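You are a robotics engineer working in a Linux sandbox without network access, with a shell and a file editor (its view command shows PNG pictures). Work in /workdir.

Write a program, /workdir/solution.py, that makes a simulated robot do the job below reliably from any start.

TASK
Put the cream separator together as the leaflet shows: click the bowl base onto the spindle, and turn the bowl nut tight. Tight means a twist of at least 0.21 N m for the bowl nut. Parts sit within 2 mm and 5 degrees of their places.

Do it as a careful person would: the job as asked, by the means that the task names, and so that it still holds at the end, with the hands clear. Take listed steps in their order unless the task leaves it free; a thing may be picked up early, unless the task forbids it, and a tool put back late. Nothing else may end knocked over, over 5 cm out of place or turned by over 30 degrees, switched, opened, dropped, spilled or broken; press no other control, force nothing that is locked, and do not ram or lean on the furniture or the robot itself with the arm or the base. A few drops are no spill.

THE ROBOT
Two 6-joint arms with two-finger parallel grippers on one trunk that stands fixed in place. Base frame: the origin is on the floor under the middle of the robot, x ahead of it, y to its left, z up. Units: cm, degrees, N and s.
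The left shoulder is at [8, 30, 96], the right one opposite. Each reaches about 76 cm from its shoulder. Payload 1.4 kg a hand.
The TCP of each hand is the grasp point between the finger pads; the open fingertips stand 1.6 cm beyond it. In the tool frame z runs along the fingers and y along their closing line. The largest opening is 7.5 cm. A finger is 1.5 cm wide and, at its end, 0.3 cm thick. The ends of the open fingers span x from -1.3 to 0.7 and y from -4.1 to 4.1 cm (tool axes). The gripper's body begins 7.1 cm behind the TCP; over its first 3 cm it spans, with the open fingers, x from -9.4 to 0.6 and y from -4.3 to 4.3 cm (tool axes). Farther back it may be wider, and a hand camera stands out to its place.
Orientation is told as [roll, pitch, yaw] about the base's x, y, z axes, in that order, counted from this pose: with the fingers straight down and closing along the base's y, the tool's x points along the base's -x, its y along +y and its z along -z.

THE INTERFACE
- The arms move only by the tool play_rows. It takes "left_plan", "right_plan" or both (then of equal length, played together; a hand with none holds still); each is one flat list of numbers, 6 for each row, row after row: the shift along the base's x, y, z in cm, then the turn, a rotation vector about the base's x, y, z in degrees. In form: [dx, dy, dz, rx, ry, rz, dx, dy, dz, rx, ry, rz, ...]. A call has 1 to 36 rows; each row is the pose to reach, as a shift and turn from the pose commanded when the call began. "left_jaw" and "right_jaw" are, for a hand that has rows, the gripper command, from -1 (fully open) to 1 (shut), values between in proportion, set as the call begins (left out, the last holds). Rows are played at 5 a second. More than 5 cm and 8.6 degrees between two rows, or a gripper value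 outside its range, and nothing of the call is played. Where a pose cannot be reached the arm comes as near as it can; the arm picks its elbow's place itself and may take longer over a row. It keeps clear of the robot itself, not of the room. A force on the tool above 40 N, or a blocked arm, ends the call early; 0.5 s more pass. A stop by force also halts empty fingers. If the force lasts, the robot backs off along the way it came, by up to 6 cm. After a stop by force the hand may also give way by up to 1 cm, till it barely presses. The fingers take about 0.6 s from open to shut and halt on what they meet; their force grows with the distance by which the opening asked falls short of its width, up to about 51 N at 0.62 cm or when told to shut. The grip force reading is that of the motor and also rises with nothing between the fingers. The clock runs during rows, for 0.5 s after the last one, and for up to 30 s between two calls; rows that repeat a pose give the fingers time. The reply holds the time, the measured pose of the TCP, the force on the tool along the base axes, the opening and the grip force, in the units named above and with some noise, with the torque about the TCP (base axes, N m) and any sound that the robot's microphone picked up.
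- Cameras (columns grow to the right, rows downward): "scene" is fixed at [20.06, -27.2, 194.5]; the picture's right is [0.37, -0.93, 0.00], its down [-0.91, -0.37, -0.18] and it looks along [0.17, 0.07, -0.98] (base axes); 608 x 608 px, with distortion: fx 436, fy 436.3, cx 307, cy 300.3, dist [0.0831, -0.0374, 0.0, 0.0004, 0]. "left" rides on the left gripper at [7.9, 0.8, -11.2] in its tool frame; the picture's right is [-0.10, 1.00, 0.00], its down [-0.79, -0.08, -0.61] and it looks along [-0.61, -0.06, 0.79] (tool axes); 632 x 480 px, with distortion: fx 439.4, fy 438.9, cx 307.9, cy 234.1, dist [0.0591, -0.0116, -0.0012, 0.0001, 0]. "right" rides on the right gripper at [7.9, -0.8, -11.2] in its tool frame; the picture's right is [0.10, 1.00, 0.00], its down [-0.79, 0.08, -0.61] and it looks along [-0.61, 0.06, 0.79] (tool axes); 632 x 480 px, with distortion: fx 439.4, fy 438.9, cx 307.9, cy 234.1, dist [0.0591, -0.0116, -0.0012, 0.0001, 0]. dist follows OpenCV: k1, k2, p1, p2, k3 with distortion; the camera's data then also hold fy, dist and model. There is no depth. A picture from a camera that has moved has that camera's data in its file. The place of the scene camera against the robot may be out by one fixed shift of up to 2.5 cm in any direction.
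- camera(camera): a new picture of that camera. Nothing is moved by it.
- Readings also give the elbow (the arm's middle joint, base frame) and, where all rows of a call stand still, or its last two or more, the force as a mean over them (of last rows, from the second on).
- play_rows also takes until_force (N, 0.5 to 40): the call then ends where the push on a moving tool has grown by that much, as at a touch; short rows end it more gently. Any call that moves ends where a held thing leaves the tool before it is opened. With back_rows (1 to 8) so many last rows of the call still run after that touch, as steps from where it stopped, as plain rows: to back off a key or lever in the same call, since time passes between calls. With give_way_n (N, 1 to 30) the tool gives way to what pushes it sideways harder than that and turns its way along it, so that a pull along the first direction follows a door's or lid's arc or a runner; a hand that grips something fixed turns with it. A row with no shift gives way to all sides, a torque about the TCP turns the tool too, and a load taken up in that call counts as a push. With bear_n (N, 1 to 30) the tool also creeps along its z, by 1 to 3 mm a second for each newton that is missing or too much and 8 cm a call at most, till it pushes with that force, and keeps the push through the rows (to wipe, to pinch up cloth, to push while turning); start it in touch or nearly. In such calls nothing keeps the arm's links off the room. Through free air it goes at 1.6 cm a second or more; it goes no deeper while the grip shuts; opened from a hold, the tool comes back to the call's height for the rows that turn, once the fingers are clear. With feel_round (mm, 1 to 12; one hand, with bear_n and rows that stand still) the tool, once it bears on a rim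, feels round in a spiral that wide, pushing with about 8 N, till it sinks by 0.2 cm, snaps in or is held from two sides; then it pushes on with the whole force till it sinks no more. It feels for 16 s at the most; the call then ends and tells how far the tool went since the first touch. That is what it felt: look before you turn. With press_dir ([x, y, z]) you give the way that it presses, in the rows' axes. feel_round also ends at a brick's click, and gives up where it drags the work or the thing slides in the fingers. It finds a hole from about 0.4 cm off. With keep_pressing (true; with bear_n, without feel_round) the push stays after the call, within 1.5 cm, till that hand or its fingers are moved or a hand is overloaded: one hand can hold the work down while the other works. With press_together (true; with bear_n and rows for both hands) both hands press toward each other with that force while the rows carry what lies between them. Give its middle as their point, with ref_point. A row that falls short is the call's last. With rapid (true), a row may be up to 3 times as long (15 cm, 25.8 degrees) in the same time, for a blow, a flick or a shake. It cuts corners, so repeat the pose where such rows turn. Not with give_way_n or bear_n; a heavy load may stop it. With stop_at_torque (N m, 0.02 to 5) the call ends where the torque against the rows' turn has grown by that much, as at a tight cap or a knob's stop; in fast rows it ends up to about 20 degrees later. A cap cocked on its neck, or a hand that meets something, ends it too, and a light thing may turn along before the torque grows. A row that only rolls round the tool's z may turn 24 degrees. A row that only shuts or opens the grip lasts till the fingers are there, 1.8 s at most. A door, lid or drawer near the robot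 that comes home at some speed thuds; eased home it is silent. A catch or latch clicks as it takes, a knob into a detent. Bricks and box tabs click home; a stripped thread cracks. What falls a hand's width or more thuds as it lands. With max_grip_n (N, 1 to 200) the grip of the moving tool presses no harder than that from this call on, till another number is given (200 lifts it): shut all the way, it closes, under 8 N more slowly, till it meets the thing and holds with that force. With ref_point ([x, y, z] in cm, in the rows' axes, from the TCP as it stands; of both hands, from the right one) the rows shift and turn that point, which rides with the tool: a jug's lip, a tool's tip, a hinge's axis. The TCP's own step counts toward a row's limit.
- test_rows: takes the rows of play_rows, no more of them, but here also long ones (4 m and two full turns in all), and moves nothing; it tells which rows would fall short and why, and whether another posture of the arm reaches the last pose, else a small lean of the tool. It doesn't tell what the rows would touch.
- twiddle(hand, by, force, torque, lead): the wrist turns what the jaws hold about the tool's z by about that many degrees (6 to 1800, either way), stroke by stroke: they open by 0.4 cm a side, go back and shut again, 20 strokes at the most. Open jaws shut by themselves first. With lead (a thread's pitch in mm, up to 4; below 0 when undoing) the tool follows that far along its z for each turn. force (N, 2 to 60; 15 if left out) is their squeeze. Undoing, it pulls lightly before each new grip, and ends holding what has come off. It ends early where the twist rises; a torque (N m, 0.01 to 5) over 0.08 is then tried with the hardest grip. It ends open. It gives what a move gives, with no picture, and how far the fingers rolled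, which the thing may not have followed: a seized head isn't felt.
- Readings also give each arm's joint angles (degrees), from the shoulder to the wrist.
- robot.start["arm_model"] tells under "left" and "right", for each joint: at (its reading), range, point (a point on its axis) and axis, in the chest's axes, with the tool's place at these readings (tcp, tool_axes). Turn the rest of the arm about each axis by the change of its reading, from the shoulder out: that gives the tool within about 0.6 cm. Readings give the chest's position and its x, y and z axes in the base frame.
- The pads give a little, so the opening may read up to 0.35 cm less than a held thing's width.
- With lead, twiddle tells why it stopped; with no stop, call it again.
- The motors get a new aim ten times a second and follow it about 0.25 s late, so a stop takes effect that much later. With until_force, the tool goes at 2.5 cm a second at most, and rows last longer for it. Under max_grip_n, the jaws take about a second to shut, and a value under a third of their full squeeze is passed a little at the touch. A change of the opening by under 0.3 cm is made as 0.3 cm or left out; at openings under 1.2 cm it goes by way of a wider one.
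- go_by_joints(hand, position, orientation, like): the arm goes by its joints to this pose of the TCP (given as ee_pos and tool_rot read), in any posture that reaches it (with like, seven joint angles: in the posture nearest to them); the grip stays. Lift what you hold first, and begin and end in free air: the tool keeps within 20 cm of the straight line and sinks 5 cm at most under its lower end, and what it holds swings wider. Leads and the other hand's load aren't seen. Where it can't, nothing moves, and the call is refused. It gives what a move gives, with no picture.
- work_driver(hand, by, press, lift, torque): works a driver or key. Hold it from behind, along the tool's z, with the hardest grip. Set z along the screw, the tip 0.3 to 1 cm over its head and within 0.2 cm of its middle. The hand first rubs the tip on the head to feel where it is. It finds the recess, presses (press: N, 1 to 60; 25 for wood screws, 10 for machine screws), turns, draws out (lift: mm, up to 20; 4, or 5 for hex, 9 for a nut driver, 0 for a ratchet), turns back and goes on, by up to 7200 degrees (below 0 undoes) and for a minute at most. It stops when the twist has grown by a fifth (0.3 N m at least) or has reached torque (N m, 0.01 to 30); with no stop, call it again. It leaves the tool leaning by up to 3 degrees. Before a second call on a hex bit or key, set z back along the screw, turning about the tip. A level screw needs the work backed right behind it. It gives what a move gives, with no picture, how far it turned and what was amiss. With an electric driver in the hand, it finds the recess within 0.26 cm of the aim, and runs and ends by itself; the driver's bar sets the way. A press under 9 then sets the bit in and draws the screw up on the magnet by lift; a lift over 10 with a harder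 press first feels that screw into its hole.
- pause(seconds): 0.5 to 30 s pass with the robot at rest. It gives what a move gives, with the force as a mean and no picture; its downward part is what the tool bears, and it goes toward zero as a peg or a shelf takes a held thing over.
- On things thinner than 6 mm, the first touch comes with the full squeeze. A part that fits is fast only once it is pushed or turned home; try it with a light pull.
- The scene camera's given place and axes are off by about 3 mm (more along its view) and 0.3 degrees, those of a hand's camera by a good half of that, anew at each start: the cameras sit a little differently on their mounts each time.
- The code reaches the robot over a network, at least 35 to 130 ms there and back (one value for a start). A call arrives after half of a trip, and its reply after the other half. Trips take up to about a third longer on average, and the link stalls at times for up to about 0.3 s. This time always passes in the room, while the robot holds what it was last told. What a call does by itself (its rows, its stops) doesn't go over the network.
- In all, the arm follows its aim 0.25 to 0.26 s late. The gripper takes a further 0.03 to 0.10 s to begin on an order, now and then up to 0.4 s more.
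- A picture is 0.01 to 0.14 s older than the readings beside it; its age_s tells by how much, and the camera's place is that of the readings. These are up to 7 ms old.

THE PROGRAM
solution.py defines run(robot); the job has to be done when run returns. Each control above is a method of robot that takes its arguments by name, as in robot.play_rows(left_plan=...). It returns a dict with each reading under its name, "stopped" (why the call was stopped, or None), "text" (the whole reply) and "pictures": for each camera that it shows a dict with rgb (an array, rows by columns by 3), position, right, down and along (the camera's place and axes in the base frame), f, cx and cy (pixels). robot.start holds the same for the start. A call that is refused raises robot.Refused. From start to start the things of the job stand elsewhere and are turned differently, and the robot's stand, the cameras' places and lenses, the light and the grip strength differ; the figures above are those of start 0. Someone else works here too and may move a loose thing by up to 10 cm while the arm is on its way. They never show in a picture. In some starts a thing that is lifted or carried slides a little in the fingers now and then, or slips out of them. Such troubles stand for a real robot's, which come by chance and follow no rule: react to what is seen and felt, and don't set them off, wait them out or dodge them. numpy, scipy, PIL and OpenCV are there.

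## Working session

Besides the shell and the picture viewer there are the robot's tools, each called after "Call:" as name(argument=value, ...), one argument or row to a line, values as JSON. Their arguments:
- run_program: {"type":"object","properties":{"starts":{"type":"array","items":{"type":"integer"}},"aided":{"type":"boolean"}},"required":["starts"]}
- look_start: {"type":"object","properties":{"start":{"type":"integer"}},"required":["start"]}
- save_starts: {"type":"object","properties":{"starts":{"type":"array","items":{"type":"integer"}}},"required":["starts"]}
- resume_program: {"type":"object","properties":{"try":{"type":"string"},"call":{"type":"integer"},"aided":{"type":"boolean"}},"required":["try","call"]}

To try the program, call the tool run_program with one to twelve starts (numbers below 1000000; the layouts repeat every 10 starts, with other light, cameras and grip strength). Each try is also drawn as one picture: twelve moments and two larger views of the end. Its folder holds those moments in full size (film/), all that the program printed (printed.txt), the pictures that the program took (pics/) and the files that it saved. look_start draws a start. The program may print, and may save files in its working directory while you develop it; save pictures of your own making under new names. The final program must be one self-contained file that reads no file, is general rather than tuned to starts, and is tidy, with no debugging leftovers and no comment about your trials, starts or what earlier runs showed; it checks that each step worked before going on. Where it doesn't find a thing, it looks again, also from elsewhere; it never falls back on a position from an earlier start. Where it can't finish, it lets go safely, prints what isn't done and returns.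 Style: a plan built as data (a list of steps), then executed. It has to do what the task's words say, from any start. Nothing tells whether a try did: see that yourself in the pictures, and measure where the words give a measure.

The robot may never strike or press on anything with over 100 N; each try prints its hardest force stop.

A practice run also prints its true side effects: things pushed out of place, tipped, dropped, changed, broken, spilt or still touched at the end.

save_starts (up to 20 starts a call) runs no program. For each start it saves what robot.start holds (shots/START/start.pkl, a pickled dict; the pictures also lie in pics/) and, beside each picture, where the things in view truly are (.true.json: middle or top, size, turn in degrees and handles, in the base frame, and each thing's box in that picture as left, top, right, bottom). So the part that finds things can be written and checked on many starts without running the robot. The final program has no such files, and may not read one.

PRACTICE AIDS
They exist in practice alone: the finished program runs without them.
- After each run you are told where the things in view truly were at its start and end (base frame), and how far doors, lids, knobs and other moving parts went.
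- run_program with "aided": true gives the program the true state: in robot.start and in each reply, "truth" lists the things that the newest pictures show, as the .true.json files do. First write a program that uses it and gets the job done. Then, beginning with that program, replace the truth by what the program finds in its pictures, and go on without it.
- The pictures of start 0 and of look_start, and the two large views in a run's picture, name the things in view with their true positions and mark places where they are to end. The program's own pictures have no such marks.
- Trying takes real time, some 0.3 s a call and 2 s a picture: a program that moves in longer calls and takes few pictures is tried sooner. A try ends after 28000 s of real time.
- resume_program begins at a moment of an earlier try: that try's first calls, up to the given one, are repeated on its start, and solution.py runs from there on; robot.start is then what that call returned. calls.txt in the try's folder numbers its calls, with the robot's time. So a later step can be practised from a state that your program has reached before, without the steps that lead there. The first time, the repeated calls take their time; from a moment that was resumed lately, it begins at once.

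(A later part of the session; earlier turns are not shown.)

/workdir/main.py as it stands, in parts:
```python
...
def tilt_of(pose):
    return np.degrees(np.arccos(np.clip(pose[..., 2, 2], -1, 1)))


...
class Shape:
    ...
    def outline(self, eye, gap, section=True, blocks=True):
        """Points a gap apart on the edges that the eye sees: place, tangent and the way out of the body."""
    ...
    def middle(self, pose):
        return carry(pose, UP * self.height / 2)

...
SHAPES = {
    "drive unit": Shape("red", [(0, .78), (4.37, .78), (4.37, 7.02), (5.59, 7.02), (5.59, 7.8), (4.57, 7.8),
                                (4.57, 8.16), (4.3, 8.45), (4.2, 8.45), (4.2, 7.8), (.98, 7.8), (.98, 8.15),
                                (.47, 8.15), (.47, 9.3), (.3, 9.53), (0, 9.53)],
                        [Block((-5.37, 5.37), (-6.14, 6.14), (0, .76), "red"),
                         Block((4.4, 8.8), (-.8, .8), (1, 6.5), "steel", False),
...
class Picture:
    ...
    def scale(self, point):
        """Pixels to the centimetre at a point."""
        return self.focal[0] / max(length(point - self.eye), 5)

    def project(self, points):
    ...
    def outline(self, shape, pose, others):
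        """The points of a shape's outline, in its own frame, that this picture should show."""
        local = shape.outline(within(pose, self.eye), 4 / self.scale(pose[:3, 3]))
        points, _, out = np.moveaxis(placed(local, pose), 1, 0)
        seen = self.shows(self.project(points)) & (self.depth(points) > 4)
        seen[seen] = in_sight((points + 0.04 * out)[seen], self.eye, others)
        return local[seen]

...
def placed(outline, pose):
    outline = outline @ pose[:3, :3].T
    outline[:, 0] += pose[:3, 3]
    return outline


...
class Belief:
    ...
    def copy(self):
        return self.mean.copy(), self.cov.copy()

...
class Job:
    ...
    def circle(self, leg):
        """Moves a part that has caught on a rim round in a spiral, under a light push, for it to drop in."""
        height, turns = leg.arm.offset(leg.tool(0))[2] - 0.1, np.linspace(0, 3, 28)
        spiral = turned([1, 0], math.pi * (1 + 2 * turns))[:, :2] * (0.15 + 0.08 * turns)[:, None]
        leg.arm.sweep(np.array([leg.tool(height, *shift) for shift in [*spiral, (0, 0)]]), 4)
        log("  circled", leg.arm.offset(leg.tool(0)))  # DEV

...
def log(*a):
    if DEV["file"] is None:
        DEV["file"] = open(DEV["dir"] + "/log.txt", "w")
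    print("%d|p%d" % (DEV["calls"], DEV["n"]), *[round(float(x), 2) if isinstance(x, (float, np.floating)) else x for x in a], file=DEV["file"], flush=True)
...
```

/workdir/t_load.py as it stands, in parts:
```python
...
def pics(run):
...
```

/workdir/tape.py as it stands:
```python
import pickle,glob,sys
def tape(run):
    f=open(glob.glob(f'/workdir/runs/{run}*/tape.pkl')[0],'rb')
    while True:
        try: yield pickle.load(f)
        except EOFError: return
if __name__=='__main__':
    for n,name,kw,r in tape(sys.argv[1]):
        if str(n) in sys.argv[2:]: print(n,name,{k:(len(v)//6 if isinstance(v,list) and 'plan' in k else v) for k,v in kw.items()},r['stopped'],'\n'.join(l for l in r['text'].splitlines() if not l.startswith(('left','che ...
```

```bash
cd /workdir; grep -v -E "settle|route|  look|state|trim|again|nudged" runs/032_start100/log.txt | awk -F'|' '$1+0>=20' | sed -E -e 's/ +/ /g' -e 's/\[ /[/g' | cut -c1-170 | head -150
```

```text
24|p11 milk distributor [33.65 -31.9 74. ] 0.0 True
24|p11 bowl guard [44.78 -47.68 74.02] 0.0 True
24|p11 bowl seal [32.58 -58.65 76. ] -0.19 True
24|p11 seal stand [32.56 -58.64 74. ] -164.39 True
24|p11 bowl nut [45.28 -80.49 74. ] 0.0 True
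24|p11 top disc [38.7 -22.98 76.08] 0.0 True
24|p11 peg [38.7 -22.97 73.98] 0.0 False
24|p11 bowl base [33.82 -47.74 74.01] 0.0 True
24|p11 milk float [53.73 -73.86 74. ] -0.0 True
24|p11 cone disc [40.15 -6.72 76.1 ] 0.0 True
24|p11 peg [40.18 -6.71 74. ] 0.0 True
24|p11 cone disc [39.44 -14.85 76.1 ] -0.01 True
24|p11 peg [39.46 -14.85 74. ] -0.01 True
24|p11 cone disc [32.73 2.14 76.1 ] 0.0 True
24|p11 peg [32.77 2.17 74. ] 0.0 True
24|p11 cone disc [31.27 -14.11 76.1 ] 0.0 True
24|p11 peg [31.27 -14.08 74. ] 0.0 True
24|p11 cone disc [40.84 1.42 76.1 ] 0.0 True
24|p11 peg [40.8 1.39 73.99] 0.0 True
24|p11 cone disc [30.55 -22.25 76.1 ] 0.0 True
24|p11 peg [30.56 -22.23 73.99] 0.0 True
24|p11 cone disc [31.99 -5.98 76.11] 0.0 True
24|p11 peg [31.98 -5.9 74. ] 0.0 True
24|p11 milk tank [56.15 7.11 74. ] -0.0 True
24|p11 skim spout [54.29 -16.77 74.01] 72.71 True
24|p11 float chamber [48.34 -61.01 73.99] -0.0 True
24|p11 cream spout [68.23 -40.04 74. ] -79.76 True
24|p11 bowl hood [31.33 -68.06 74. ] -0.0 True
24|p11 tank stopper [65.12 -73.37 74.67] -0.0 False
24|p11 holder [65.12 -73.37 74. ] -0.0 True
24|p11 drive unit [48.98 -32.33 73.98] 0.26 True
24|p11 FIND tank stopper [65.12 -73.37 74. ] True
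26|p12 spot tank stopper [65.16 -73.41 74.67] [65.02 -73.3 74.67] 0.58
27|p13 drive yaw 4.0 0.25
27|p13 CWD /workdir/runs/032_start100
27|p13 plan cone disc [30.52 -22.21 76.1 ] 14 7 direct 5.3 [np.float64(5.3)]
31|p14 aim 0 0.1
34|p14 shut [0.01 -0.11 -0.11] 4.9 13.5
36|p15 load 0.78 moved [-0.06 -0.01 -0.06 3.26 -0.27 -1.53] tilt 3.67 opening 4.9
36|p15 SETUP FAILED Traceback (most recent call last):
40|p16 load 0.78 moved [0.02 0. -0.02 0.07 0.16 -0.03] tilt 0.56 opening 4.9
40|p16 aim 0 0.18
45|p17 load 0.79 moved [-0. -0. 0. 0.05 -0.1 -0.04] tilt 0.12 opening 4.9
45|p17 aim 1 0.1
45|p17 TRUTH disc est [-18.39 10.01 79.94]
47|p18 load 0.78 moved [0.01 0. -0.02 0.01 -0.18 -0.03] tilt 0.2 opening 4.9
47|p18 brink [-0.03 -0.08 -0.02]
47|p18 TRUTH disc est [-18.45 10.02 78.75]
51|p19 load 0.77 moved [-0. -0.01 0.02 -0.03 0.26 0.03] tilt 0.29 opening 4.9
51|p19 aim 0 0.04
51|p19 TRUTH disc est [-18.45 10.08 79.99]
53|p20 load 0.74 moved [-0.01 0.01 -0.01 -0.25 -0.42 0.09] tilt 0.44 opening 4.9
53|p20 brink [-0.1 -0.01 -0.03]
53|p20 TRUTH disc est [-18.54 10.08 78.74]
56|p21 load 0.85 moved [0.03 -0.01 -0.03 0.15 0.37 -0.04] tilt 0.34 opening 4.9
56|p21 lowered [-0.07 -0.01 0.28] 0.34 [-2.0, -1.2, 6.1]
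56|p21 TRUTH disc est [-18.51 10.09 77.05]
58|p21 plan milk float [53.76 -73.85 74. ] 3 7 direct 3.2 [np.float64(3.2)]
63|p22 aim 0 0.09
68|p22 shut [-0.05 0.04 -0.05] 1.28 22.8
70|p23 load 0.63 moved [-0.08 0.01 0.05 -0.15 -1.84 0.14] tilt 1.28 opening 1.28
72|p23 SHORT ["right hand out of reach, approached as far as the arm can: row 8 (row 8: the arm would meet the robot's body; short by 0.8 cm and 0.0 degrees)"]
73|p23 SETUP FAILED Traceback (most recent call last):
74|p23 ASIDE milk float [44.91 -48. 74. ] pitch 35 swing -15.0 lean 8.22 drop 0.0 cost 0.92
81|p24 plan cone disc [31.2 -14.05 76.11] 14 7 direct 2.9 [np.float64(2.9)]
85|p25 aim 0 0.06
88|p25 shut [-0.09 0.09 -0.13] 4.9 13.2
90|p26 load 0.87 moved [-0.05 0. 0.05 0.01 0.52 -0.05] tilt 0.2 opening 4.9
92|p26 DROP cone disc [39.99 -23.2 91.22] 7.53
93|p26 FIND cone disc [39.94 -23.2 74. ] True
95|p27 spot cone disc [39.94 -23.2 91.1 ] [44.32 -23.77 76.1 ] 0.29
97|p27 NOVEL cone disc [array([44.98, -47.39, 74. ]), array([45.41, -24.29, 74. ]), array([44.99, -23.84, 74. ]), array([39.94, -23.2 , 74. ])]
97|p27 FIND cone disc [44.98 -47.39 74. ] True
99|p28 spot cone disc [39.94 -23.2 91.1 ] False 0
105|p31 ASKEW cone disc [44.98 -47.39 74. ] 3
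105|p31 askew 0.54 tint 0.89 gap -0.4 0.7 [45.05 -48.01 74.44] 176.05 -44.06
105|p31 askew 0.46 tint 0.89 gap -0.41 0.68 [45.13 -47.97 74.5 ] 170.49 -16.47
105|p31 askew 0.56 tint 0.89 gap -0.4 0.73 [45.06 -47.99 74.39] 176.97 -42.74
105|p31 askew 0.39 tint 0.9 gap -0.71 0.75 [45.14 -48.02 74.35] 162.08 -25.77
105|p31 askew 0.44 tint 0.91 gap -0.67 0.77 [45.14 -48.03 74.35] 164.37 -18.24
105|p31 askew 0.47 tint 0.9 gap -0.5 0.71 [45.14 -47.99 74.46] 166.72 -23.41
105|p31 askew 0.45 tint 0.89 gap -0.44 0.7 [45.14 -47.98 74.48] 168.87 -17.7
105|p31 askew 0.56 tint 0.89 gap -0.39 0.73 [45.04 -48. 74.43] 177.75 -34.35
105|p31 askew 0.48 tint 0.89 gap -0.4 0.65 [45.09 -48.01 74.49] 173.44 -12.04
105|p31 askew 0.34 tint 0.84 gap -0.2 0.11 [45.13 -48.17 75.41] 7.95 -72.14
105|p31 askew 0.45 tint 0.9 gap -0.47 0.71 [45.14 -48.02 74.43] 169.52 -4.79
105|p31 askew 0.47 tint 0.89 gap -0.58 0.69 [45.15 -47.99 74.45] 163.5 -30.45
105|p31 askew 0.34 tint 0.9 gap -0.76 0.7 [45.14 -47.98 74.39] 156.22 -32.72
105|p31 askew 0.47 tint 0.89 gap -0.41 0.68 [45.14 -47.98 74.49] 170.3 -24.33
105|p31 spot askew cone disc [44.98 -47.39 74. ] 0.34 (array([45.13, -48.17, 75.41]), np.float64(7.946627209174059), -72.13926486732352) {'name': 'cone disc', 'centre': [
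105|p31 FIND cone disc [45.41 -24.29 74. ] True
107|p32 spot cone disc [39.94 -23.2 91.1 ] [44.62 -23.71 74. ] 0.44
113|p35 ASKEW cone disc [45.41 -24.29 74. ] 3
113|p35 askew 0.53 tint 0.94 gap -0.07 0.04 [45.02 -23.84 74.74] 176.5 14.65
113|p35 askew 0.5 tint 0.94 gap 0.1 0.0 [45. -23.83 74.82] 178.54 26.11
113|p35 askew 0.54 tint 0.94 gap -0.08 0.05 [45.02 -23.84 74.73] 176.42 10.36
113|p35 askew 0.51 tint 0.93 gap -0.02 0.03 [45. -23.84 74.78] 176.75 23.07
113|p35 askew 0.55 tint 0.93 gap -0.05 0.04 [45.01 -23.83 74.77] 176.38 20.19
113|p35 askew 0.37 tint 0.85 gap 0.08 0.0 [45.19 -23.91 75.12] 163.5 159.84
113|p35 askew 0.54 tint 0.94 gap -0.1 0.05 [45.01 -23.84 74.74] 175.68 11.93
113|p35 askew 0.32 tint 0.85 gap 0.21 0.0 [45.02 -23.66 75.22] 164.54 -111.07
113|p35 askew 0.44 tint 0.92 gap -0.13 0.04 [44.94 -23.86 74.83] 172.81 25.11
113|p35 askew 0.46 tint 0.91 gap 0.01 0.01 [44.91 -23.95 75. ] 170.47 73.85
113|p35 askew 0.33 tint 0.86 gap -0.06 0.03 [45.12 -24.01 75.07] 162.35 127.23
113|p35 askew 0.48 tint 0.9 gap -0.08 0.03 [44.91 -23.93 74.93] 169.95 56.87
113|p35 askew 0.34 tint 0.86 gap 0.11 0.0 [44.77 -23.73 75.5 ] 159.77 -75.95
113|p35 askew 0.34 tint 0.87 gap -0.09 0.02 [44.75 -23.73 75.33] 158.94 -53.19
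113|p35 spot askew cone disc [45.41 -24.29 74. ] 0.55 (array([45.01, -23.83, 74.77]), np.float64(176.3779922803106), 20.186874044993814) {'name': 'cone disc', 'centre': [
113|p35 pick up cone disc 720 7 27.9
113|p35 PICK cone disc ('right', 30, 0, np.float64(-48.78115562812144), Grip(width=4.96, low=np.float64(-0.34960050730330994), depth=0.9, aside=0, gap=0.9, slack=0.9, for
117|p36 aim 0 0.32
119|p37 aim 1 0.03
122|p37 shut [0.07 0. -0.16] 4.77 13.9
124|p38 load 0.73 moved [-0.02 0. 0. 0.03 2.06 -0.09] tilt 179.63 opening 4.77
124|p38 ASIDE cone disc [38.91 -56. 74. ] pitch 35 swing 15.0 lean 175.14 drop 0.0 cost 26.38
130|p39 FIND cone disc [38.92 -56.01 74. ] True
132|p40 spot cone disc [38.92 -56.01 74. ] [38.74 -56.11 74. ] 0.32
134|p40 NOVEL cone disc [array([44.99, -47.45, 74. ]), array([39.6, -56.4, 74. ]), array([21.39, -79.99, 74. ]), array([39.38, -56.81, 74. ]), array([38.92, -56.01, 74. ]
134|p40 FIND cone disc [44.99 -47.45 74. ] True
136|p41 spot cone disc [38.92 -56.01 74. ] [39.05 -55.81 76.1 ] 0.31
142|p44 ASKEW cone disc [44.99 -47.45 74. ] 3
142|p44 askew 0.52 tint 0.87 gap -0.4 0.64 [45.13 -48.05 74.48] 173.87 -23.48
142|p44 askew 0.54 tint 0.88 gap -0.41 0.73 [45.11 -48.02 74.35] 177.39 -25.53
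142|p44 askew 0.51 tint 0.87 gap -0.4 0.66 [45.17 -48.02 74.49] 171.19 -14.13
142|p44 askew 0.34 tint 0.89 gap -0.79 0.71 [45.17 -48.06 74.35] 157.51 -20.34
142|p44 askew 0.48 tint 0.88 gap -0.41 0.68 [45.18 -48.03 74.47] 170.26 -13.15
142|p44 askew 0.47 tint 0.88 gap -0.51 0.71 [45.19 -48.03 74.45] 166.6 -25.12
142|p44 askew 0.38 tint 0.89 gap -0.75 0.74 [45.19 -48.09 74.33] 161.37 -16.7
142|p44 askew 0.52 tint 0.87 gap -0.4 0.65 [45.14 -48.06 74.49] 172.94 -13.4
142|p44 askew 0.55 tint 0.87 gap -0.39 0.73 [45.09 -48.05 74.42] 177.24 -30.38
142|p44 askew 0.31 tint 0.83 gap -0.1 0.04 [45.04 -48.14 75.58] 8.07 -90.88
142|p44 askew 0.3 tint 0.83 gap 0.03 0.01 [45.15 -48. 75.62] 5.57 -12.51
142|p44 askew 0.46 tint 0.88 gap -0.51 0.73 [45.19 -48.08 74.38] 169.87 -9.37
142|p44 askew 0.48 tint 0.87 gap -0.41 0.68 [45.17 -48.02 74.49] 170.55 -27.8
142|p44 askew 0.31 tint 0.88 gap -0.78 0.69 [45.18 -48.02 74.4 ] 154.45 -32.23
142|p44 spot askew cone disc [44.99 -47.45 74. ] 0.31 (array([45.04, -48.14, 75.58]), np.float64(8.071956455034357), -90.88497878789954) {'name': 'cone disc', 'centre': [
142|p44 FIND cone disc [39.6 -56.4 74. ] True
144|p45 spot cone disc [38.92 -56.01 74. ] [39.25 -56.46 74. ] 0.29
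150|p48 ASKEW cone disc [39.6 -56.4 74. ] 3
150|p48 askew 0.5 tint 0.98 gap -0.1 0.06 [39.07 -56.32 74.66] 175.94 -27.65
150|p48 askew 0.49 tint 0.98 gap -0.02 0.04 [39.08 -56.33 74.69] 177.93 -76.17
150|p48 askew 0.35 tint 0.97 gap 0.22 0.0 [39.02 -56.33 74.96] 177.16 86.73
150|p48 askew 0.49 tint 0.98 gap -0.08 0.04 [39.06 -56.32 74.68] 176.05 -27.19
150|p48 askew 0.36 tint 0.9 gap 0.04 0.01 [39.25 -56.35 75.08] 163.08 168.62
150|p48 askew 0.42 tint 0.95 gap 0.01 0.01 [39.07 -56.18 74.88] 171.44 -105.94
150|p48 askew 0.47 tint 0.98 gap 0.11 0.0 [39. -56.31 74.83] 177.55 2.68
150|p48 askew 0.42 tint 0.97 gap 0.03 0.01 [39.03 -56.25 74.81] 175.03 -65.56
150|p48 askew 0.5 tint 0.98 gap -0.06 0.03 [39.06 -56.32 74.7 ] 176.02 -28.4
150|p48 askew 0.32 tint 0.9 gap 0.21 0.0 [39.09 -56.17 75.33] 158.52 -152.77
150|p48 askew 0.36 tint 0.9 gap 0.02 0.01 [39.16 -56.49 75.05] 163.03 123.64
```

```bash
cd /workdir; cat > la.sh <<'EOF'
#!/bin/bash
grep -v -E "settle|route|  look|state|trim|again|nudged|   askew|TRUTH|plan |brink" runs/$1*/log.txt | awk -F'|' -v a=${2:-0} -v b=${3:-99999} '$1+0>=a && $1+0<=b' | sed -E -e 's/ +/ /g' -e 's/\[ /[/g' -e 's/np.float64//g' -e 's/array//g' -e 's/([0-9]\.[0-9]{2})[0-9]+/\1/g' -e "s/\{'name.*//" -e 's/Grip\(width=/w/' -e 's/, depth=.*//' -e 's/(^|[^0-9])0\./\1./g' | cut -c1-${W:-140}
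EOF
chmod +x la.sh; ./la.sh 032_start100 150; grep -A12 "SETUP FAILED" runs/032_start100/log.txt | grep -E "Error|Trouble|Stopped" | cut -c1-150
```

```text
150|p48 ASKEW cone disc [39.6 -56.4 74. ] 3
150|p48 spot askew cone disc [39.6 -56.4 74. ] .56 (([39.08, -56.31, 74.64]), (174.46), -27.85) 
150|p48 pick up cone disc 720 121 11.34
150|p48 PICK cone disc ('right', 50, 0, (55.64), w4.96, low=(-.74)
154|p48 spot cone disc [39.08 -56.31 75.31] False 0
154|p49 TROUBLE the cone disc is not where it was 
154|p49 FIND cone disc [39.08 -56.31 74. ] True
156|p50 spot cone disc [39.08 -56.31 75.31] [39.36 -56.43 74. ] .3
158|p50 NOVEL cone disc [([44.86, -47.64, 74. ]), ([39.57, -56.39, 74. ]), ([21.37, -79.98, 74. ]), ([39.38, -56.81, 74. ]), ([39.08, -56.31
158|p50 FIND cone disc [44.86 -47.64 74. ] True
160|p51 spot cone disc [39.08 -56.31 75.31] [38.88 -55.87 74. ] .35
166|p54 ASKEW cone disc [44.86 -47.64 74. ] 3
166|p54 spot askew cone disc [44.86 -47.64 74. ] .36 (([45.1 , -47.91, 75.38]), (4.39), 82.31) 
166|p54 FIND cone disc [39.57 -56.39 74. ] True
168|p55 spot cone disc [39.08 -56.31 75.31] [38.71 -56.1 74. ] .28
174|p58 ASKEW cone disc [39.57 -56.39 74. ] 3
174|p58 spot askew cone disc [39.57 -56.39 74. ] .54 (([39.08, -56.31, 74.63]), (178.01), -60.46) 
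174|p58 pick up cone disc 720 123 12.95
174|p58 PICK cone disc ('right', 50, 0, (38.00), w4.96, low=(-.74)
178|p59 aim 0 .07
181|p59 shut [-.11 -.06 -.16] 4.86 9.6
183|p60 load .88 moved [-.02 .01 .01 -.29 .81 -.14] tilt 179.75 opening 4.86
183|p60 ASIDE cone disc [32.91 14. 74. ] pitch -70 swing 105.0 lean 60.16 drop 4.63 cost 13.08
185|p60 SHORT ["right hand out of reach, approached as far as the arm can: row 15 (row 15: the arm would meet the robot's body; short by .8 
186|p60 TROUBLE a pose was out of reach 
187|p60 ASIDE cone disc [32.91 14. 74. ] pitch -70 swing 105.0 lean 60.16 drop 4.63 cost 13.08
188|p60 SHORT ["right hand out of reach, approached as far as the arm can: row 1 (row 1: the arm would meet the robot's body; short by 1.3 c
190|p60 ASIDE cone disc [32.91 14. 74. ] pitch -70 swing 105.0 lean 60.16 drop 4.63 cost 13.08
191|p60 SHORT ["right hand out of reach, approached as far as the arm can: row 1 (row 1: the arm would meet the robot's body; short by 1.5 c
193|p60 ASIDE cone disc [32.91 14. 74. ] pitch -70 swing 105.0 lean 60.16 drop 4.63 cost 13.08
194|p60 SHORT ["right hand out of reach, approached as far as the arm can: row 1 (row 1: the arm would meet the robot's body; short by 2.7 c
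196|p60 SHORT ["right hand out of reach, approached as far as the arm can: row 1 (row 1: the arm would meet the robot's body; short by 1.2 c
197|p60 FIND cone disc [33.86 13.58 74. ] True
201|p61 spot cone disc [33.86 13.58 86.81] False 0
203|p61 NOVEL cone disc [([44.96, -47.44, 74. ]), ([30.26, -20.5 , 74. ]), ([74.34, -14.26, 74. ]), ([33.86, 13.58, 74. ])]
203|p61 FIND cone disc [44.96 -47.44 74. ] True
205|p62 spot cone disc [33.86 13.58 86.81] False 0
211|p65 ASKEW cone disc [44.96 -47.44 74. ] 3
211|p65 spot askew cone disc [44.96 -47.44 74. ] .31 (([45.11, -48. , 75.64]), (5.84), -10.54) 
211|p65 FIND cone disc [30.26 -20.5 74. ] True
215|p66 spot cone disc [33.86 13.58 86.81] False 0
223|p69 ASKEW cone disc [30.26 -20.5 74. ] 3
223|p69 spot askew cone disc [30.26 -20.5 74. ] .45 (([30.62, -22.31, 76.37]), (16.70), -113.56) 
223|p69 FIND cone disc [74.34 -14.26 74. ] True
225|p69 picture not matched 
225|p70 spot cone disc [33.86 13.58 86.81] False 0
227|p70 picture not matched 
229|p71 picture not matched 
231|p72 picture not matched 
231|p73 ASKEW cone disc [74.34 -14.26 74. ] 3
231|p73 spot askew cone disc [74.34 -14.26 74. ] .37 (([70.89, -18.43, 75.35]), (151.40), 176.65) 
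231|p73 FIND cone disc [33.86 13.58 74. ] True
234|p74 spot cone disc [33.86 13.58 86.81] False 0
240|p77 ASKEW cone disc [33.86 13.58 74. ] 3
240|p77 spot askew cone disc [33.86 13.58 74. ] .13 (([31.33, 8.63, 77.16]), (119.16), 85.18) 
240|p77 FIND cone disc [36.91 -75. 74. ] True
243|p78 spot cone disc [33.86 13.58 86.81] False 0
243|p78 FIND cone disc [56.91 -75. 74. ] True
245|p79 spot cone disc [33.86 13.58 86.81] False 0
245|p79 FIND cone disc [36.91 -53. 74. ] True
247|p80 spot cone disc [33.86 13.58 86.81] [41.85 -54.68 74. ] .2
247|p80 FIND cone disc [56.91 -53. 74. ] True
249|p81 spot cone disc [33.86 13.58 86.81] [61.45 -53.68 74. ] .24
249|p81 FIND cone disc [36.91 -31. 74. ] True
251|p82 spot cone disc [33.86 13.58 86.81] [41.71 -30.27 74. ] .2
251|p82 FIND cone disc [56.91 -31. 74. ] True
253|p83 spot cone disc [33.86 13.58 86.81] [63.54 -31.86 74. ] .22
253|p83 FIND cone disc [36.91 -9. 74. ] True
255|p83 spot cone disc [40.17 -6.72 76.09] False 0
255|p84 spot cone disc [33.86 13.58 86.81] False 0
255|p84 FIND cone disc [56.91 -9. 74. ] True
257|p84 picture not matched tank42 skim30
257|p84 spot milk tank [56.21 7.1 74. ] [54.76 6.14 74. ] .27
257|p85 spot cone disc [33.86 13.58 86.81] False 0
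257|p85 FIND cone disc [36.91 13. 74. ] True
260|p86 spot cone disc [33.86 13.58 86.81] False 0
260|p86 FIND cone disc [56.91 13. 74. ] True
262|p87 spot cone disc [33.86 13.58 86.81] False 0
262|p87 FIND cone disc [36.91 35. 74. ] True
264|p87 picture not matched 
264|p88 spot cone disc [33.86 13.58 86.81] False 0
264|p88 FIND cone disc [56.91 35. 74. ] True
266|p88 picture not matched 
266|p89 spot cone disc [33.86 13.58 86.81] False 0
266|p89 TROUBLE the cone disc is not to be found 
266|p89 RESULT cone disc False False 3
271|p90 aim 0 .18
274|p91 aim 1 .1
278|p91 shut [-.06 -.07 -.15] 4.74 47.3
279|p91 SETUP FAILED Traceback (most recent call last):
285|p92 aim 0 .16
288|p93 aim 1 .07
291|p93 shut [-.01 -.11 -.07] 2.94 47.5
293|p94 load .73 moved [-.01 .02 -. -.12 -.09 .08] tilt .16 opening 2.94
296|p94 DROP top disc [35.18 -37.6 83.81] 99.36
297|p94 HEARD ['heard: thud']
299|p94 FIND top disc [35.24 -37.58 74. ] True
301|p95 spot top disc [35.24 -37.58 83.75] False 0
303|p95 NOVEL top disc [([44.76, -47.33, 74. ]), ([33.61, -47.37, 74. ]), ([23.44, -84.15, 74. ]), ([35.24, -37.58, 74. ])]
303|p95 FIND top disc [44.76 -47.33 74. ] True
305|p96 spot top disc [35.24 -37.58 83.75] False 0
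311|p99 ASKEW top disc [44.76 -47.33 74. ] 3
311|p99 spot askew top disc [44.76 -47.33 74. ] .16 (([40.14, -47.18, 76.68]), (123.43), 173.22) None
311|p99 FIND top disc [33.61 -47.37 74. ] True
313|p100 spot top disc [35.24 -37.58 83.75] False 0
319|p103 ASKEW top disc [33.61 -47.37 74. ] 3
319|p103 spot askew top disc [33.61 -47.37 74. ] .15 (([32.6 , -49.13, 79.12]), (121.36), 107.06) None
319|p103 FIND top disc [23.44 -84.15 74. ] True
321|p104 spot top disc [35.24 -37.58 83.75] False 0
325|p105 picture not matched 
327|p107 ASKEW top disc [23.44 -84.15 74. ] 3
327|p107 spot askew top disc [23.44 -84.15 74. ] .15 (([18.96, -82.82, 76.2 ]), (89.16), -121.52) None
327|p107 FIND top disc [35.24 -37.58 74. ] True
329|p108 spot top disc [35.24 -37.58 83.75] False 0
335|p111 ASKEW top disc [35.24 -37.58 74. ] 3
335|p111 spot askew top disc [35.24 -37.58 74. ] .16 (([41.1 , -34.08, 75.49]), (122.11), 172.77) None
335|p111 FIND top disc [36.91 -75. 74. ] True
337|p112 spot top disc [35.24 -37.58 83.75] False 0
337|p112 FIND top disc [56.91 -75. 74. ] True
339|p113 spot top disc [35.24 -37.58 83.75] False 0
339|p113 FIND top disc [36.91 -53. 74. ] True
341|p114 spot top disc [35.24 -37.58 83.75] False 0
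341|p114 FIND top disc [56.91 -53. 74. ] True
343|p115 spot top disc [35.24 -37.58 83.75] False 0
343|p115 FIND top disc [36.91 -31. 74. ] True
345|p116 spot top disc [35.24 -37.58 83.75] False 0
345|p116 FIND top disc [56.91 -31. 74. ] True
349|p117 spot top disc [35.24 -37.58 83.75] False 0
349|p117 FIND top disc [36.91 -9. 74. ] True
353|p118 spot top disc [35.24 -37.58 83.75] False 0
353|p118 FIND top disc [56.91 -9. 74. ] True
355|p119 spot top disc [35.24 -37.58 83.75] False 0
355|p119 FIND top disc [36.91 13. 74. ] True
358|p120 spot top disc [35.24 -37.58 83.75] False 0
358|p120 FIND top disc [56.91 13. 74. ] True
360|p121 spot top disc [35.24 -37.58 83.75] False 0
360|p121 FIND top disc [36.91 35. 74. ] True
362|p121 picture not matched 
362|p122 spot top disc [35.24 -37.58 83.75] False 0
362|p122 FIND top disc [56.91 35. 74. ] True
364|p122 picture not matched 
364|p123 spot top disc [35.24 -37.58 83.75] False 0
364|p123 TROUBLE the top disc is not to be found 
364|p123 RESULT top disc False False 0
TypeError: 'NoneType' object is not subscriptable
    raise Stopped(why)
<run_path>.Stopped: a pose was out of reach
    raise Trouble(f"the fingers did not close on the {part.kind}")
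<run_path>.Trouble: the fingers did not close on the bowl base
```

```bash
cd /workdir; cat raw.py; cat fz.py; ls runs/032_start100/pics | head -5
```

```text
# raw.py RUN cols scale nums... : centre crops of the run's own pictures
import sys,cv2,numpy as np
from fz import shots
run,cols,sc=sys.argv[1],int(sys.argv[2]),float(sys.argv[3]); nums=list(map(int,sys.argv[4:])); F=dict(shots(run)); ims=[]
for n in nums:
    im=cv2.imread(F[n])[::-1,::-1][0:330,140:500]; im=cv2.resize(im,None,fx=sc,fy=sc,interpolation=cv2.INTER_AREA); cv2.putText(im,str(n),(3,14),0,.5,(0,255,255),1); ims.append(im)
ims+=[ims[0]*0]*(-len(ims)%cols); cv2.imwrite('v/t.jpg',np.vstack([np.hstack(ims[i:i+cols]) for i in range(0,len(ims),cols)]))
# fz.py RUN x y z [from to] [n] : crops of the run's own pictures round a point
import sys,glob,json,cv2,numpy as np,main
from main import *
def shots(run):
    d=glob.glob(f'/workdir/runs/{run}*')[0]
    for f in sorted(glob.glob(d+'/pics/*.png'),key=lambda f:int(f.split('/')[-1].split('_')[0])):
        yield int(f.split('/')[-1].split('_')[0]),f
def load(f):
    j=json.load(open(f[:-4]+'.json')); j['rgb']=cv2.imread(f)[...,::-1]; return Picture(j)
if __name__=='__main__':
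    run=sys.argv[1]; c=np.array(list(map(float,sys.argv[2:5]))); a,b=map(int,sys.argv[5:7]); n=int(sys.argv[7]); ims=[]
    for num,f in shots(run):
        if not a<=num<=b or 'scene' in f: continue
        p=load(f); px=p.project(c)
        if p.depth(c)>6 and 60<px[0]<570 and 50<px[1]<330 and length(p.eye-c)<45:
            r=int(np.clip(7*p.scale(c),60,200)); im=cv2.getRectSubPix(np.ascontiguousarray(p.rgb[...,::-1]),(2*r,2*r),tuple(map(float,px)))[::-1,::-1]
            im=cv2.resize(im,(300,300),interpolation=cv2.INTER_CUBIC); cv2.putText(im,f.split('/')[-1][:-4],(3,14),0,.5,(0,255,255),1); ims.append(im)
    ims=[ims[i] for i in np.unique(np.linspace(0,len(ims)-1,n).astype(int))]; cols=min(n,4)
    ims+=[ims[0]*0]*(-len(ims)%cols); cv2.imwrite(sys.argv[8] if len(sys.argv)>8 else 'v/t.jpg',np.vstack([np.hstack(ims[i:i+cols]) for i in range(0,len(ims),cols)]))
000_left.json
000_left.png
000_right.json
000_right.png
000_scene.json
```

```bash
cd /workdir; ./la.sh 032_start95 28 | grep -v -E "FIND|picture not|  ?spot (cone|tank|bowl|milk)|ASKEW" | cut -c1-125 | head -120
```

```text
31|p14 aim 0 .14
34|p14 shut [-.09 .02 -.13] 4.78 15.1
36|p15 load .73 moved [-.22 -.01 -.08 -4.38 -.18 4.81] tilt 6.49 opening 4.78
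38|p15 DROP cone disc [45.59 -5.29 87.24] 11.26
43|p16 NOVEL cone disc [([39.64, -21.37, 74. ]), ([39.45, -21.34, 74. ]), ([45.56, -5.26, 74. ])]
51|p20 spot askew cone disc [39.64 -21.37 74. ] .57 (([39.47, -21.24, 74.75]), (174.78), 18.36) 
51|p20 pick up cone disc 720 18 11.7
51|p20 PICK cone disc ('left', 50, 0, (45.26), w4.96, low=(-.74)
57|p21 TROUBLE the cone disc is not where it was 
65|p22 NOVEL cone disc [([39.64, -21.38, 74. ]), ([39.45, -21.34, 74. ]), ([39.41, -21.25, 74. ])]
73|p26 spot askew cone disc [39.64 -21.38 74. ] .57 (([39.47, -21.26, 74.75]), (174.88), 17.02) 
73|p26 pick up cone disc 720 19 13.92
73|p26 PICK cone disc ('left', 50, 0, (43.94), w4.96, low=(-.74)
79|p27 TROUBLE the cone disc is not where it was 
87|p28 NOVEL cone disc [([39.65, -21.38, 74. ]), ([39.45, -21.34, 74. ]), ([39.39, -21.27, 74. ])]
95|p32 spot askew cone disc [39.65 -21.38 74. ] .55 (([39.47, -21.26, 74.77]), (174.95), 25.14) 
95|p32 pick up cone disc 720 18 14.63
95|p32 PICK cone disc ('right', 50, 0, (-34.47), w4.96, low=(-.34)
99|p33 TROUBLE the cone disc is not where it was 
105|p34 NOVEL cone disc [([39.67, -21.38, 74. ]), ([39.53, -21.5 , 74. ]), ([39.35, -21.29, 74. ])]
113|p38 spot askew cone disc [39.67 -21.38 74. ] .56 (([39.49, -21.27, 74.77]), (174.99), 16.76) 
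113|p38 pick up cone disc 720 20 15.85
113|p38 PICK cone disc ('left', 50, 0, (43.66), w4.96, low=(-.74)
119|p39 TROUBLE the cone disc is not where it was 
127|p40 NOVEL cone disc [([39.66, -21.38, 74. ]), ([39.45, -21.34, 74. ]), ([39.48, -21.26, 74. ])]
135|p44 spot askew cone disc [39.66 -21.38 74. ] .6 (([39.5 , -21.27, 74.74]), (174.69), 14.18) 
135|p44 pick up cone disc 720 18 16.98
135|p44 PICK cone disc ('right', 50, 0, (-30.43), w4.96, low=(-.34)
139|p45 TROUBLE the cone disc is not where it was 
145|p46 NOVEL cone disc [([39.65, -21.4 , 74. ]), ([39.53, -21.5 , 74. ]), ([39.53, -21.21, 74. ])]
153|p50 spot askew cone disc [39.65 -21.4 74. ] .58 (([39.47, -21.29, 74.77]), (175.08), 22.84) 
153|p50 pick up cone disc 720 12 17.94
153|p50 PICK cone disc ('left', 50, 0, (49.77), w4.96, low=(-.74)
159|p51 aim 0 .03
162|p51 shut [-.2 -.06 -.47] 4.78 14.4
164|p52 load .92 moved [.09 -.01 .06 -.07 4.05 .56] tilt 179.03 opening 4.78
164|p52 ASIDE cone disc [50.46 36. 74. ] pitch -75 swing 105.0 lean 55.52 drop 5.52 cost 12.38
175|p54 NOVEL cone disc [([48.37, 41.22, 74. ]), ([48.1 , 41.69, 74. ]), ([50.46, 36. , 74. ])]
183|p58 spot askew cone disc [48.37 41.22 74. ] .44 (([47.99, 41.47, 74.66]), (177.70), 25.10) 
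191|p62 spot askew cone disc [48.1 41.69 74. ] .42 (([47.91, 41.44, 74.78]), (172.35), 6.92) 
199|p66 spot askew cone disc [50.46 36. 74. ] .32 (([47.82, 41.16, 75.4 ]), (156.15), 51.97) 
226|p78 TROUBLE the cone disc is not to be found 
226|p78 RESULT cone disc False False 6
232|p79 aim 0 .06
235|p79 shut [-.14 .12 -.22] 4.85 15.0
237|p80 load .81 moved [-.03 .01 .03 -.98 1.38 .68] tilt 1.94 opening 4.85
240|p80 DROP cone disc [47.41 -16. 84.13] 105.68
249|p84 RESULT cone disc True False 0
253|p85 aim 0 .1
256|p85 shut [.22 -.01 .15] 2.08 52.6
258|p86 load .91 moved [-.02 -. .05 .1 -.2 -.1 ] tilt .59 opening 2.08
260|p86 DROP tank stopper [63.56 -25. 89.54] 8.06
261|p86 HEARD ['heard: thud']
265|p87 NOVEL tank stopper [([67.92, -23.36, 74. ]), ([74.95, -52.61, 74. ]), ([49.24, 41.48, 74. ]), ([72.25, -50.8 , 74.67]
273|p91 spot askew tank stopper [67.92 -23.36 74. ] .42 (([65.83, -24.56, 74.92]), (86.33), 16.07) None
281|p95 spot askew tank stopper [74.95 -52.61 74. ] 0 False None
290|p99 spot askew tank stopper [49.24 41.48 74. ] 0 False None
299|p103 spot askew tank stopper [72.25 -50.8 74.67] 0 False None
307|p107 spot askew tank stopper [63.55 -24.94 74. ] .61 (([65.29, -24.35, 74.98]), (78.60), 10.20) None
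307|p107 pick up tank stopper 180 6 25.83
307|p107 PICK tank stopper ('right', 40, 0, (5.07), w2.22, low=(.40)
311|p108 aim 0 .13
314|p108 shut [.05 -.1 -.11] 2.1 53.9
316|p109 load .74 moved [-.15 .08 -.35 .49 5.89 .58] tilt 85.37 opening 2.1
316|p109 ASIDE tank stopper [48.46 -38. 74. ] pitch 50 swing -60.0 lean 74.61 drop .0 cost 28.66
326|p111 NOVEL tank stopper [([50.16, -43.33, 74. ]), ([74.78, -52.24, 74. ]), ([49.25, 41.48, 74. ]), ([72.25, -50.8 , 74.67
334|p115 spot askew tank stopper [50.16 -43.33 74. ] .74 (([49.66, -41.71, 74.85]), (85.50), -71.09) None
334|p115 pick up tank stopper 180 3 30.47
334|p115 PICK tank stopper ('right', 10, 0, (104.56), w2.22, low=(.40)
338|p116 aim 0 .13
341|p116 shut [.24 -.16 -.11] 2.35 55.2
343|p117 load .34 moved [-.04 .06 -.11 -.24 -1.01 -.21] tilt 86.63 opening 2.35
343|p117 TROUBLE the tank stopper is not to be seen in the hand 
344|p117 ASIDE tank stopper [46.46 -12. 74. ] pitch -35 swing 120.0 lean 40.47 drop .0 cost 27.92
354|p119 NOVEL tank stopper [([48.65, -17.37, 74. ]), ([44.84, -15.59, 74. ]), ([75.33, -53.37, 74. ]), ([47.08, -16.38, 74. 
362|p123 spot askew tank stopper [48.65 -17.37 74. ] .7 (([46.51, -16.21, 74.92]), (85.92), -27.59) None
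362|p123 pick up tank stopper 180 19 26.54
362|p123 PICK tank stopper ('right', 30, 0, (-50.47), w2.22, low=(.35)
366|p124 aim 0 .06
369|p124 shut [-. -.01 -.19] 2.1 54.4
371|p125 load .85 moved [-.01 . -.11 .1 1.05 .06] tilt 87.34 opening 2.1
371|p125 ASIDE tank stopper [48.46 -38. 74. ] pitch 40 swing 30.0 lean 76.83 drop .0 cost 26.42
381|p127 NOVEL tank stopper [([53.7 , -35.54, 74. ]), ([75.8 , -53.87, 74. ]), ([49.26, 41.48, 74. ]), ([72.25, -50.8 , 74.67
389|p131 spot askew tank stopper [53.7 -35.54 74. ] .7 (([51.87, -36.78, 74.88]), (85.52), 19.13) None
389|p131 pick up tank stopper 180 4 29.75
389|p131 PICK tank stopper ('right', 20, 0, (14.95), w2.22, low=(.40)
393|p132 aim 0 .17
396|p133 aim 1 .07
399|p133 shut [.04 -.03 -.07] 2.27 52.6
401|p134 load .33 moved [-.04 .02 1.93 -.07 -12.86 .12] tilt 72.99 opening 2.3
401|p134 TROUBLE the tank stopper is not to be seen in the hand 
402|p134 ASIDE tank stopper [48.46 -38. 74. ] pitch 25 swing 30.0 lean 80.13 drop .0 cost 26.08
412|p136 NOVEL tank stopper [([54.04, -35.41, 74. ]), ([74.97, -52.62, 74. ]), ([49.26, 41.48, 74. ]), ([72.25, -50.8 , 74.67
420|p140 spot askew tank stopper [54.04 -35.41 74. ] .71 (([52.3 , -37.39, 74.84]), (84.47), 33.77) None
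420|p140 pick up tank stopper 180 7 29.8
420|p140 PICK tank stopper ('right', 30, 0, (31.29), w2.22, low=(.53)
424|p141 aim 0 .1
427|p141 shut [.01 -.06 -.1 ] 2.27 54.2
429|p142 load .41 moved [-1.86 .15 -3.02 .46 27.25 .93] tilt 111.9 opening 2.3
429|p142 ASIDE tank stopper [48.46 -20. 74. ] pitch 15 swing 90.0 lean 126.31 drop .0 cost 29.68
439|p144 NOVEL tank stopper [([47.31, -14.97, 74. ]), ([75.16, -52.99, 74. ]), ([49.26, 41.48, 74. ]), ([72.25, -50.8 , 74.67
447|p148 spot askew tank stopper [47.31 -14.97 74. ] .79 (([48.79, -17.29, 74.8 ]), (82.92), 118.14) None
447|p148 pick up tank stopper 180 79 4.41
447|p148 PICK tank stopper ('right', -20, 0, (106.41), w2.22, low=(.72)
451|p149 aim 0 .07
455|p149 shut [.12 .03 -.04] 2.1 54.0
457|p150 load .74 moved [.27 .2 -.22 -.7 2.38 1.32] tilt 85.38 opening 2.1
457|p150 ASIDE tank stopper [48.46 -40. 74. ] pitch 25 swing .0 lean 40.23 drop .0 cost 25.16
467|p152 NOVEL tank stopper [([51.16, -40.74, 74. ]), ([74.98, -52.62, 74. ]), ([49.27, 41.48, 74. ]), ([72.25, -50.8 , 74.67
470|p154 RESULT tank stopper True False 6
474|p155 aim 0 .14
477|p155 shut [-.01 .06 -.06] 6.22 52.8
479|p156 load .91 moved [-. .01 -. .01 .14 -.01] tilt 1.5 opening 6.22
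481|p156 DROP bowl hood [37.59 -44.8 78.77] 59.33
486|p157 NOVEL bowl hood [([40.69, -57.63, 74. ]), ([39.38, -8.45, 74. ]), ([47.95, 41.33, 74. ]), ([41.03, -57.08, 74. ]), (
494|p161 spot askew bowl hood [40.69 -57.63 74. ] .21 (([40.73, -55.24, 78.45]), (173.19), -138.52) 
502|p165 spot askew bowl hood [39.38 -8.45 74. ] .2 (([38.81, -8.81, 76.68]), (96.83), .21) 
511|p169 spot askew bowl hood [47.95 41.33 74. ] .12 (([46.67, 40.99, 77.61]), (162.38), 37.92) 
520|p173 spot askew bowl hood [41.03 -57.08 74. ] .23 (([39.54, -55.32, 77.65]), (169.31), -55.43) 
523|p174 HEARD ['heard: thud']
```

```bash
cd /workdir
cat > cz.py <<'EOF'
# cz.py RUN x y z half cols pnums... : raw crops (top) and dev overlays of belief-posed pictures
import sys,cv2,numpy as np,t_load
from main import *
EOF
cat t_load.py; python3 fz.py 032_start95 39.5 -21.3 74.7 40 62 4
```

```text
import sys,glob,pickle,re,main
from main import *
from tape import tape
main.log=lambda *a:None
def pics(run):
    d=glob.glob(f'runs/{run}*')[0]; P=[]; f=open(d+'/poses.pkl','rb')
    while True:
        try: P.append(pickle.load(f))
        except EOFError: break
    P={p[0]:p for p in P}
    st=sorted(glob.glob(d+'/state/*.pkl'))[0]; job=DevUnpickler(open(st,'rb')).load()['job']
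    for n,name,kw,r in tape(run):
        if name=='camera' and n in P and kw['camera']!='scene':
            _,num,pose,_,things,arms=P[n]; arm=[a for a in job.world.arms if a.side==kw['camera']][0]
            _,tool,opening,load,hold=[a for a in arms if a[0]==arm.side][0]
            pic=Picture(r['pictures'][arm.side]); pic.pose=arm.mount
            for finger in carry(arm.fingers, finger_points(opening, FINGER_SECTIONS[:, 0], 2)):
                for pair in zip(finger, finger[1:]): pic.cover(np.vstack(pair), 3)
            pic.cover(carry(arm.fingers, np.array([[FINGER_BACK, y, z] for y in (-7, 7) for z in (-6.0, -9.5)])), 4)
            pic.pose=pose
            yield num,pic,things,tool,opening,load,hold,job
class O: pass
def draw(pic,shape,pose,label):
    im=cv2.resize(np.ascontiguousarray(pic.rgb[...,::-1]),None,fx=2,fy=2,interpolation=cv2.INTER_CUBIC)
    for x,y in pic.project(placed(pic.outline(shape,pose,[]),pose)[:,0])*2+.5: cv2.circle(im,(int(x*8),int(y*8)),8,(255,0,255),-1,cv2.LINE_AA,3)
    c=np.clip(pic.project(carry(pose,UP*.5))*2,[200,150],[1060,810]).astype(int); im=im[c[1]-150:c[1]+150,c[0]-200:c[0]+200].copy()
    cv2.putText(im,label,(3,16),0,.55,(0,255,255),1); return cv2.resize(im,None,fx=.7,fy=.7,interpolation=cv2.INTER_AREA)
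def sheet(ims,cols=5):
    ims+= [ims[0]*0]*(-len(ims)%cols); cv2.imwrite('v/t.jpg',np.vstack([np.hstack(ims[i:i+cols]) for i in range(0,len(ims),cols)]))
if __name__=='__main__':
  ims=[]
  for run in sys.argv[1:]:
    last=None; out=[]
    for num,pic,things,tool,opening,load,hold,job in pics(run):
        if load!='cone disc': last=None; continue
        a=O(); a.load=O(); a.load.kind=load; a.load.shape=SHAPES[load]; a.pose=lambda:tool; a.hold=hold if last is None else last; a.opening=opening
        j=O(); j.world=O(); j.world.bodies=lambda *x:[(SHAPES[k],p) for k,p,_ in things]
        rec=[]; main.log=lambda *x:rec.append(x); h0=a.hold
        try: Job.see_load(j,a,pic)
        except Trouble: pass
        last=a.hold
        if rec:
            s=rec[0][1]; mv=rec[0][3]; R=(tool@last)[:3,2]; roll=np.degrees(np.arcsin(R@tool[:3,1]))
            out.append('%d:%.0f/r%.0f%s'%(num,s*100,roll,'/J%.0f'%mv[4] if abs(mv[4])>4 else ''))
            if s<.66 or abs(mv[4])>8 or abs(roll)>6: ims.append(draw(pic,SHAPES[load],tool@last,run[-2:]+' '+out[-1]))
    print(run,' '.join(out))
  sheet(ims[:25])
```

View /workdir/v/t.jpg

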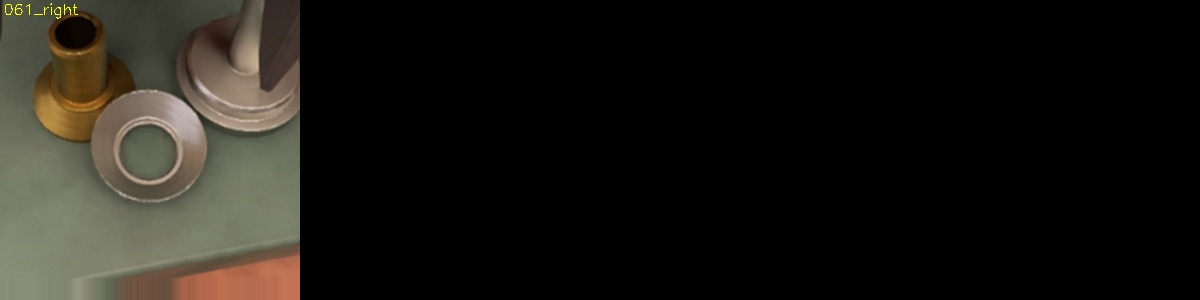

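```bash
cd /workdir; cat > cz.py <<'EOF'
# cz.py RUN kind half pnums... : raw crop and overlay of the askew/held part in belief-posed pictures
import sys,cv2,numpy as np
from t_load import *
run,kind,half=sys.argv[1],sys.argv[2],float(sys.argv[3]); nums=list(map(int,sys.argv[4:])); top=[]; bot=[]
for num,pic,things,tool,opening,load,hold,job in pics(run):
    if num not in nums: continue
    c=[p for k,p,_ in things if k==kind and tilt_of(p)>3]
    pose=tool@hold if load==kind else c[0] if c else LAST
    LAST=pose; sh=SHAPES[kind]; m=sh.middle(pose); px=pic.project(m); r=half*pic.scale(m); k=170/r
    M=np.array([[k,0,170-k*px[0]],[0,k,170-k*px[1]]]); im=cv2.warpAffine(np.ascontiguousarray(pic.rgb[...,::-1]),M,(340,340),flags=cv2.INTER_CUBIC); ov=im.copy()
    for x,y in (pic.project(placed(pic.outline(sh,pose,[]),pose)[:,0])-px)*k+170: cv2.circle(ov,(int(x*8),int(y*8)),7,(255,0,255),-1,cv2.LINE_AA,3)
    cv2.putText(im,str(num),(3,14),0,.5,(0,255,255),1); top.append(im); bot.append(ov)
cv2.imwrite('v/t.jpg',np.vstack([np.hstack(top),np.hstack(bot)]))
EOF
python3 cz.py 032_start95 "cone disc" 3.2 21 33 51 52
```

```text
(no output)
```

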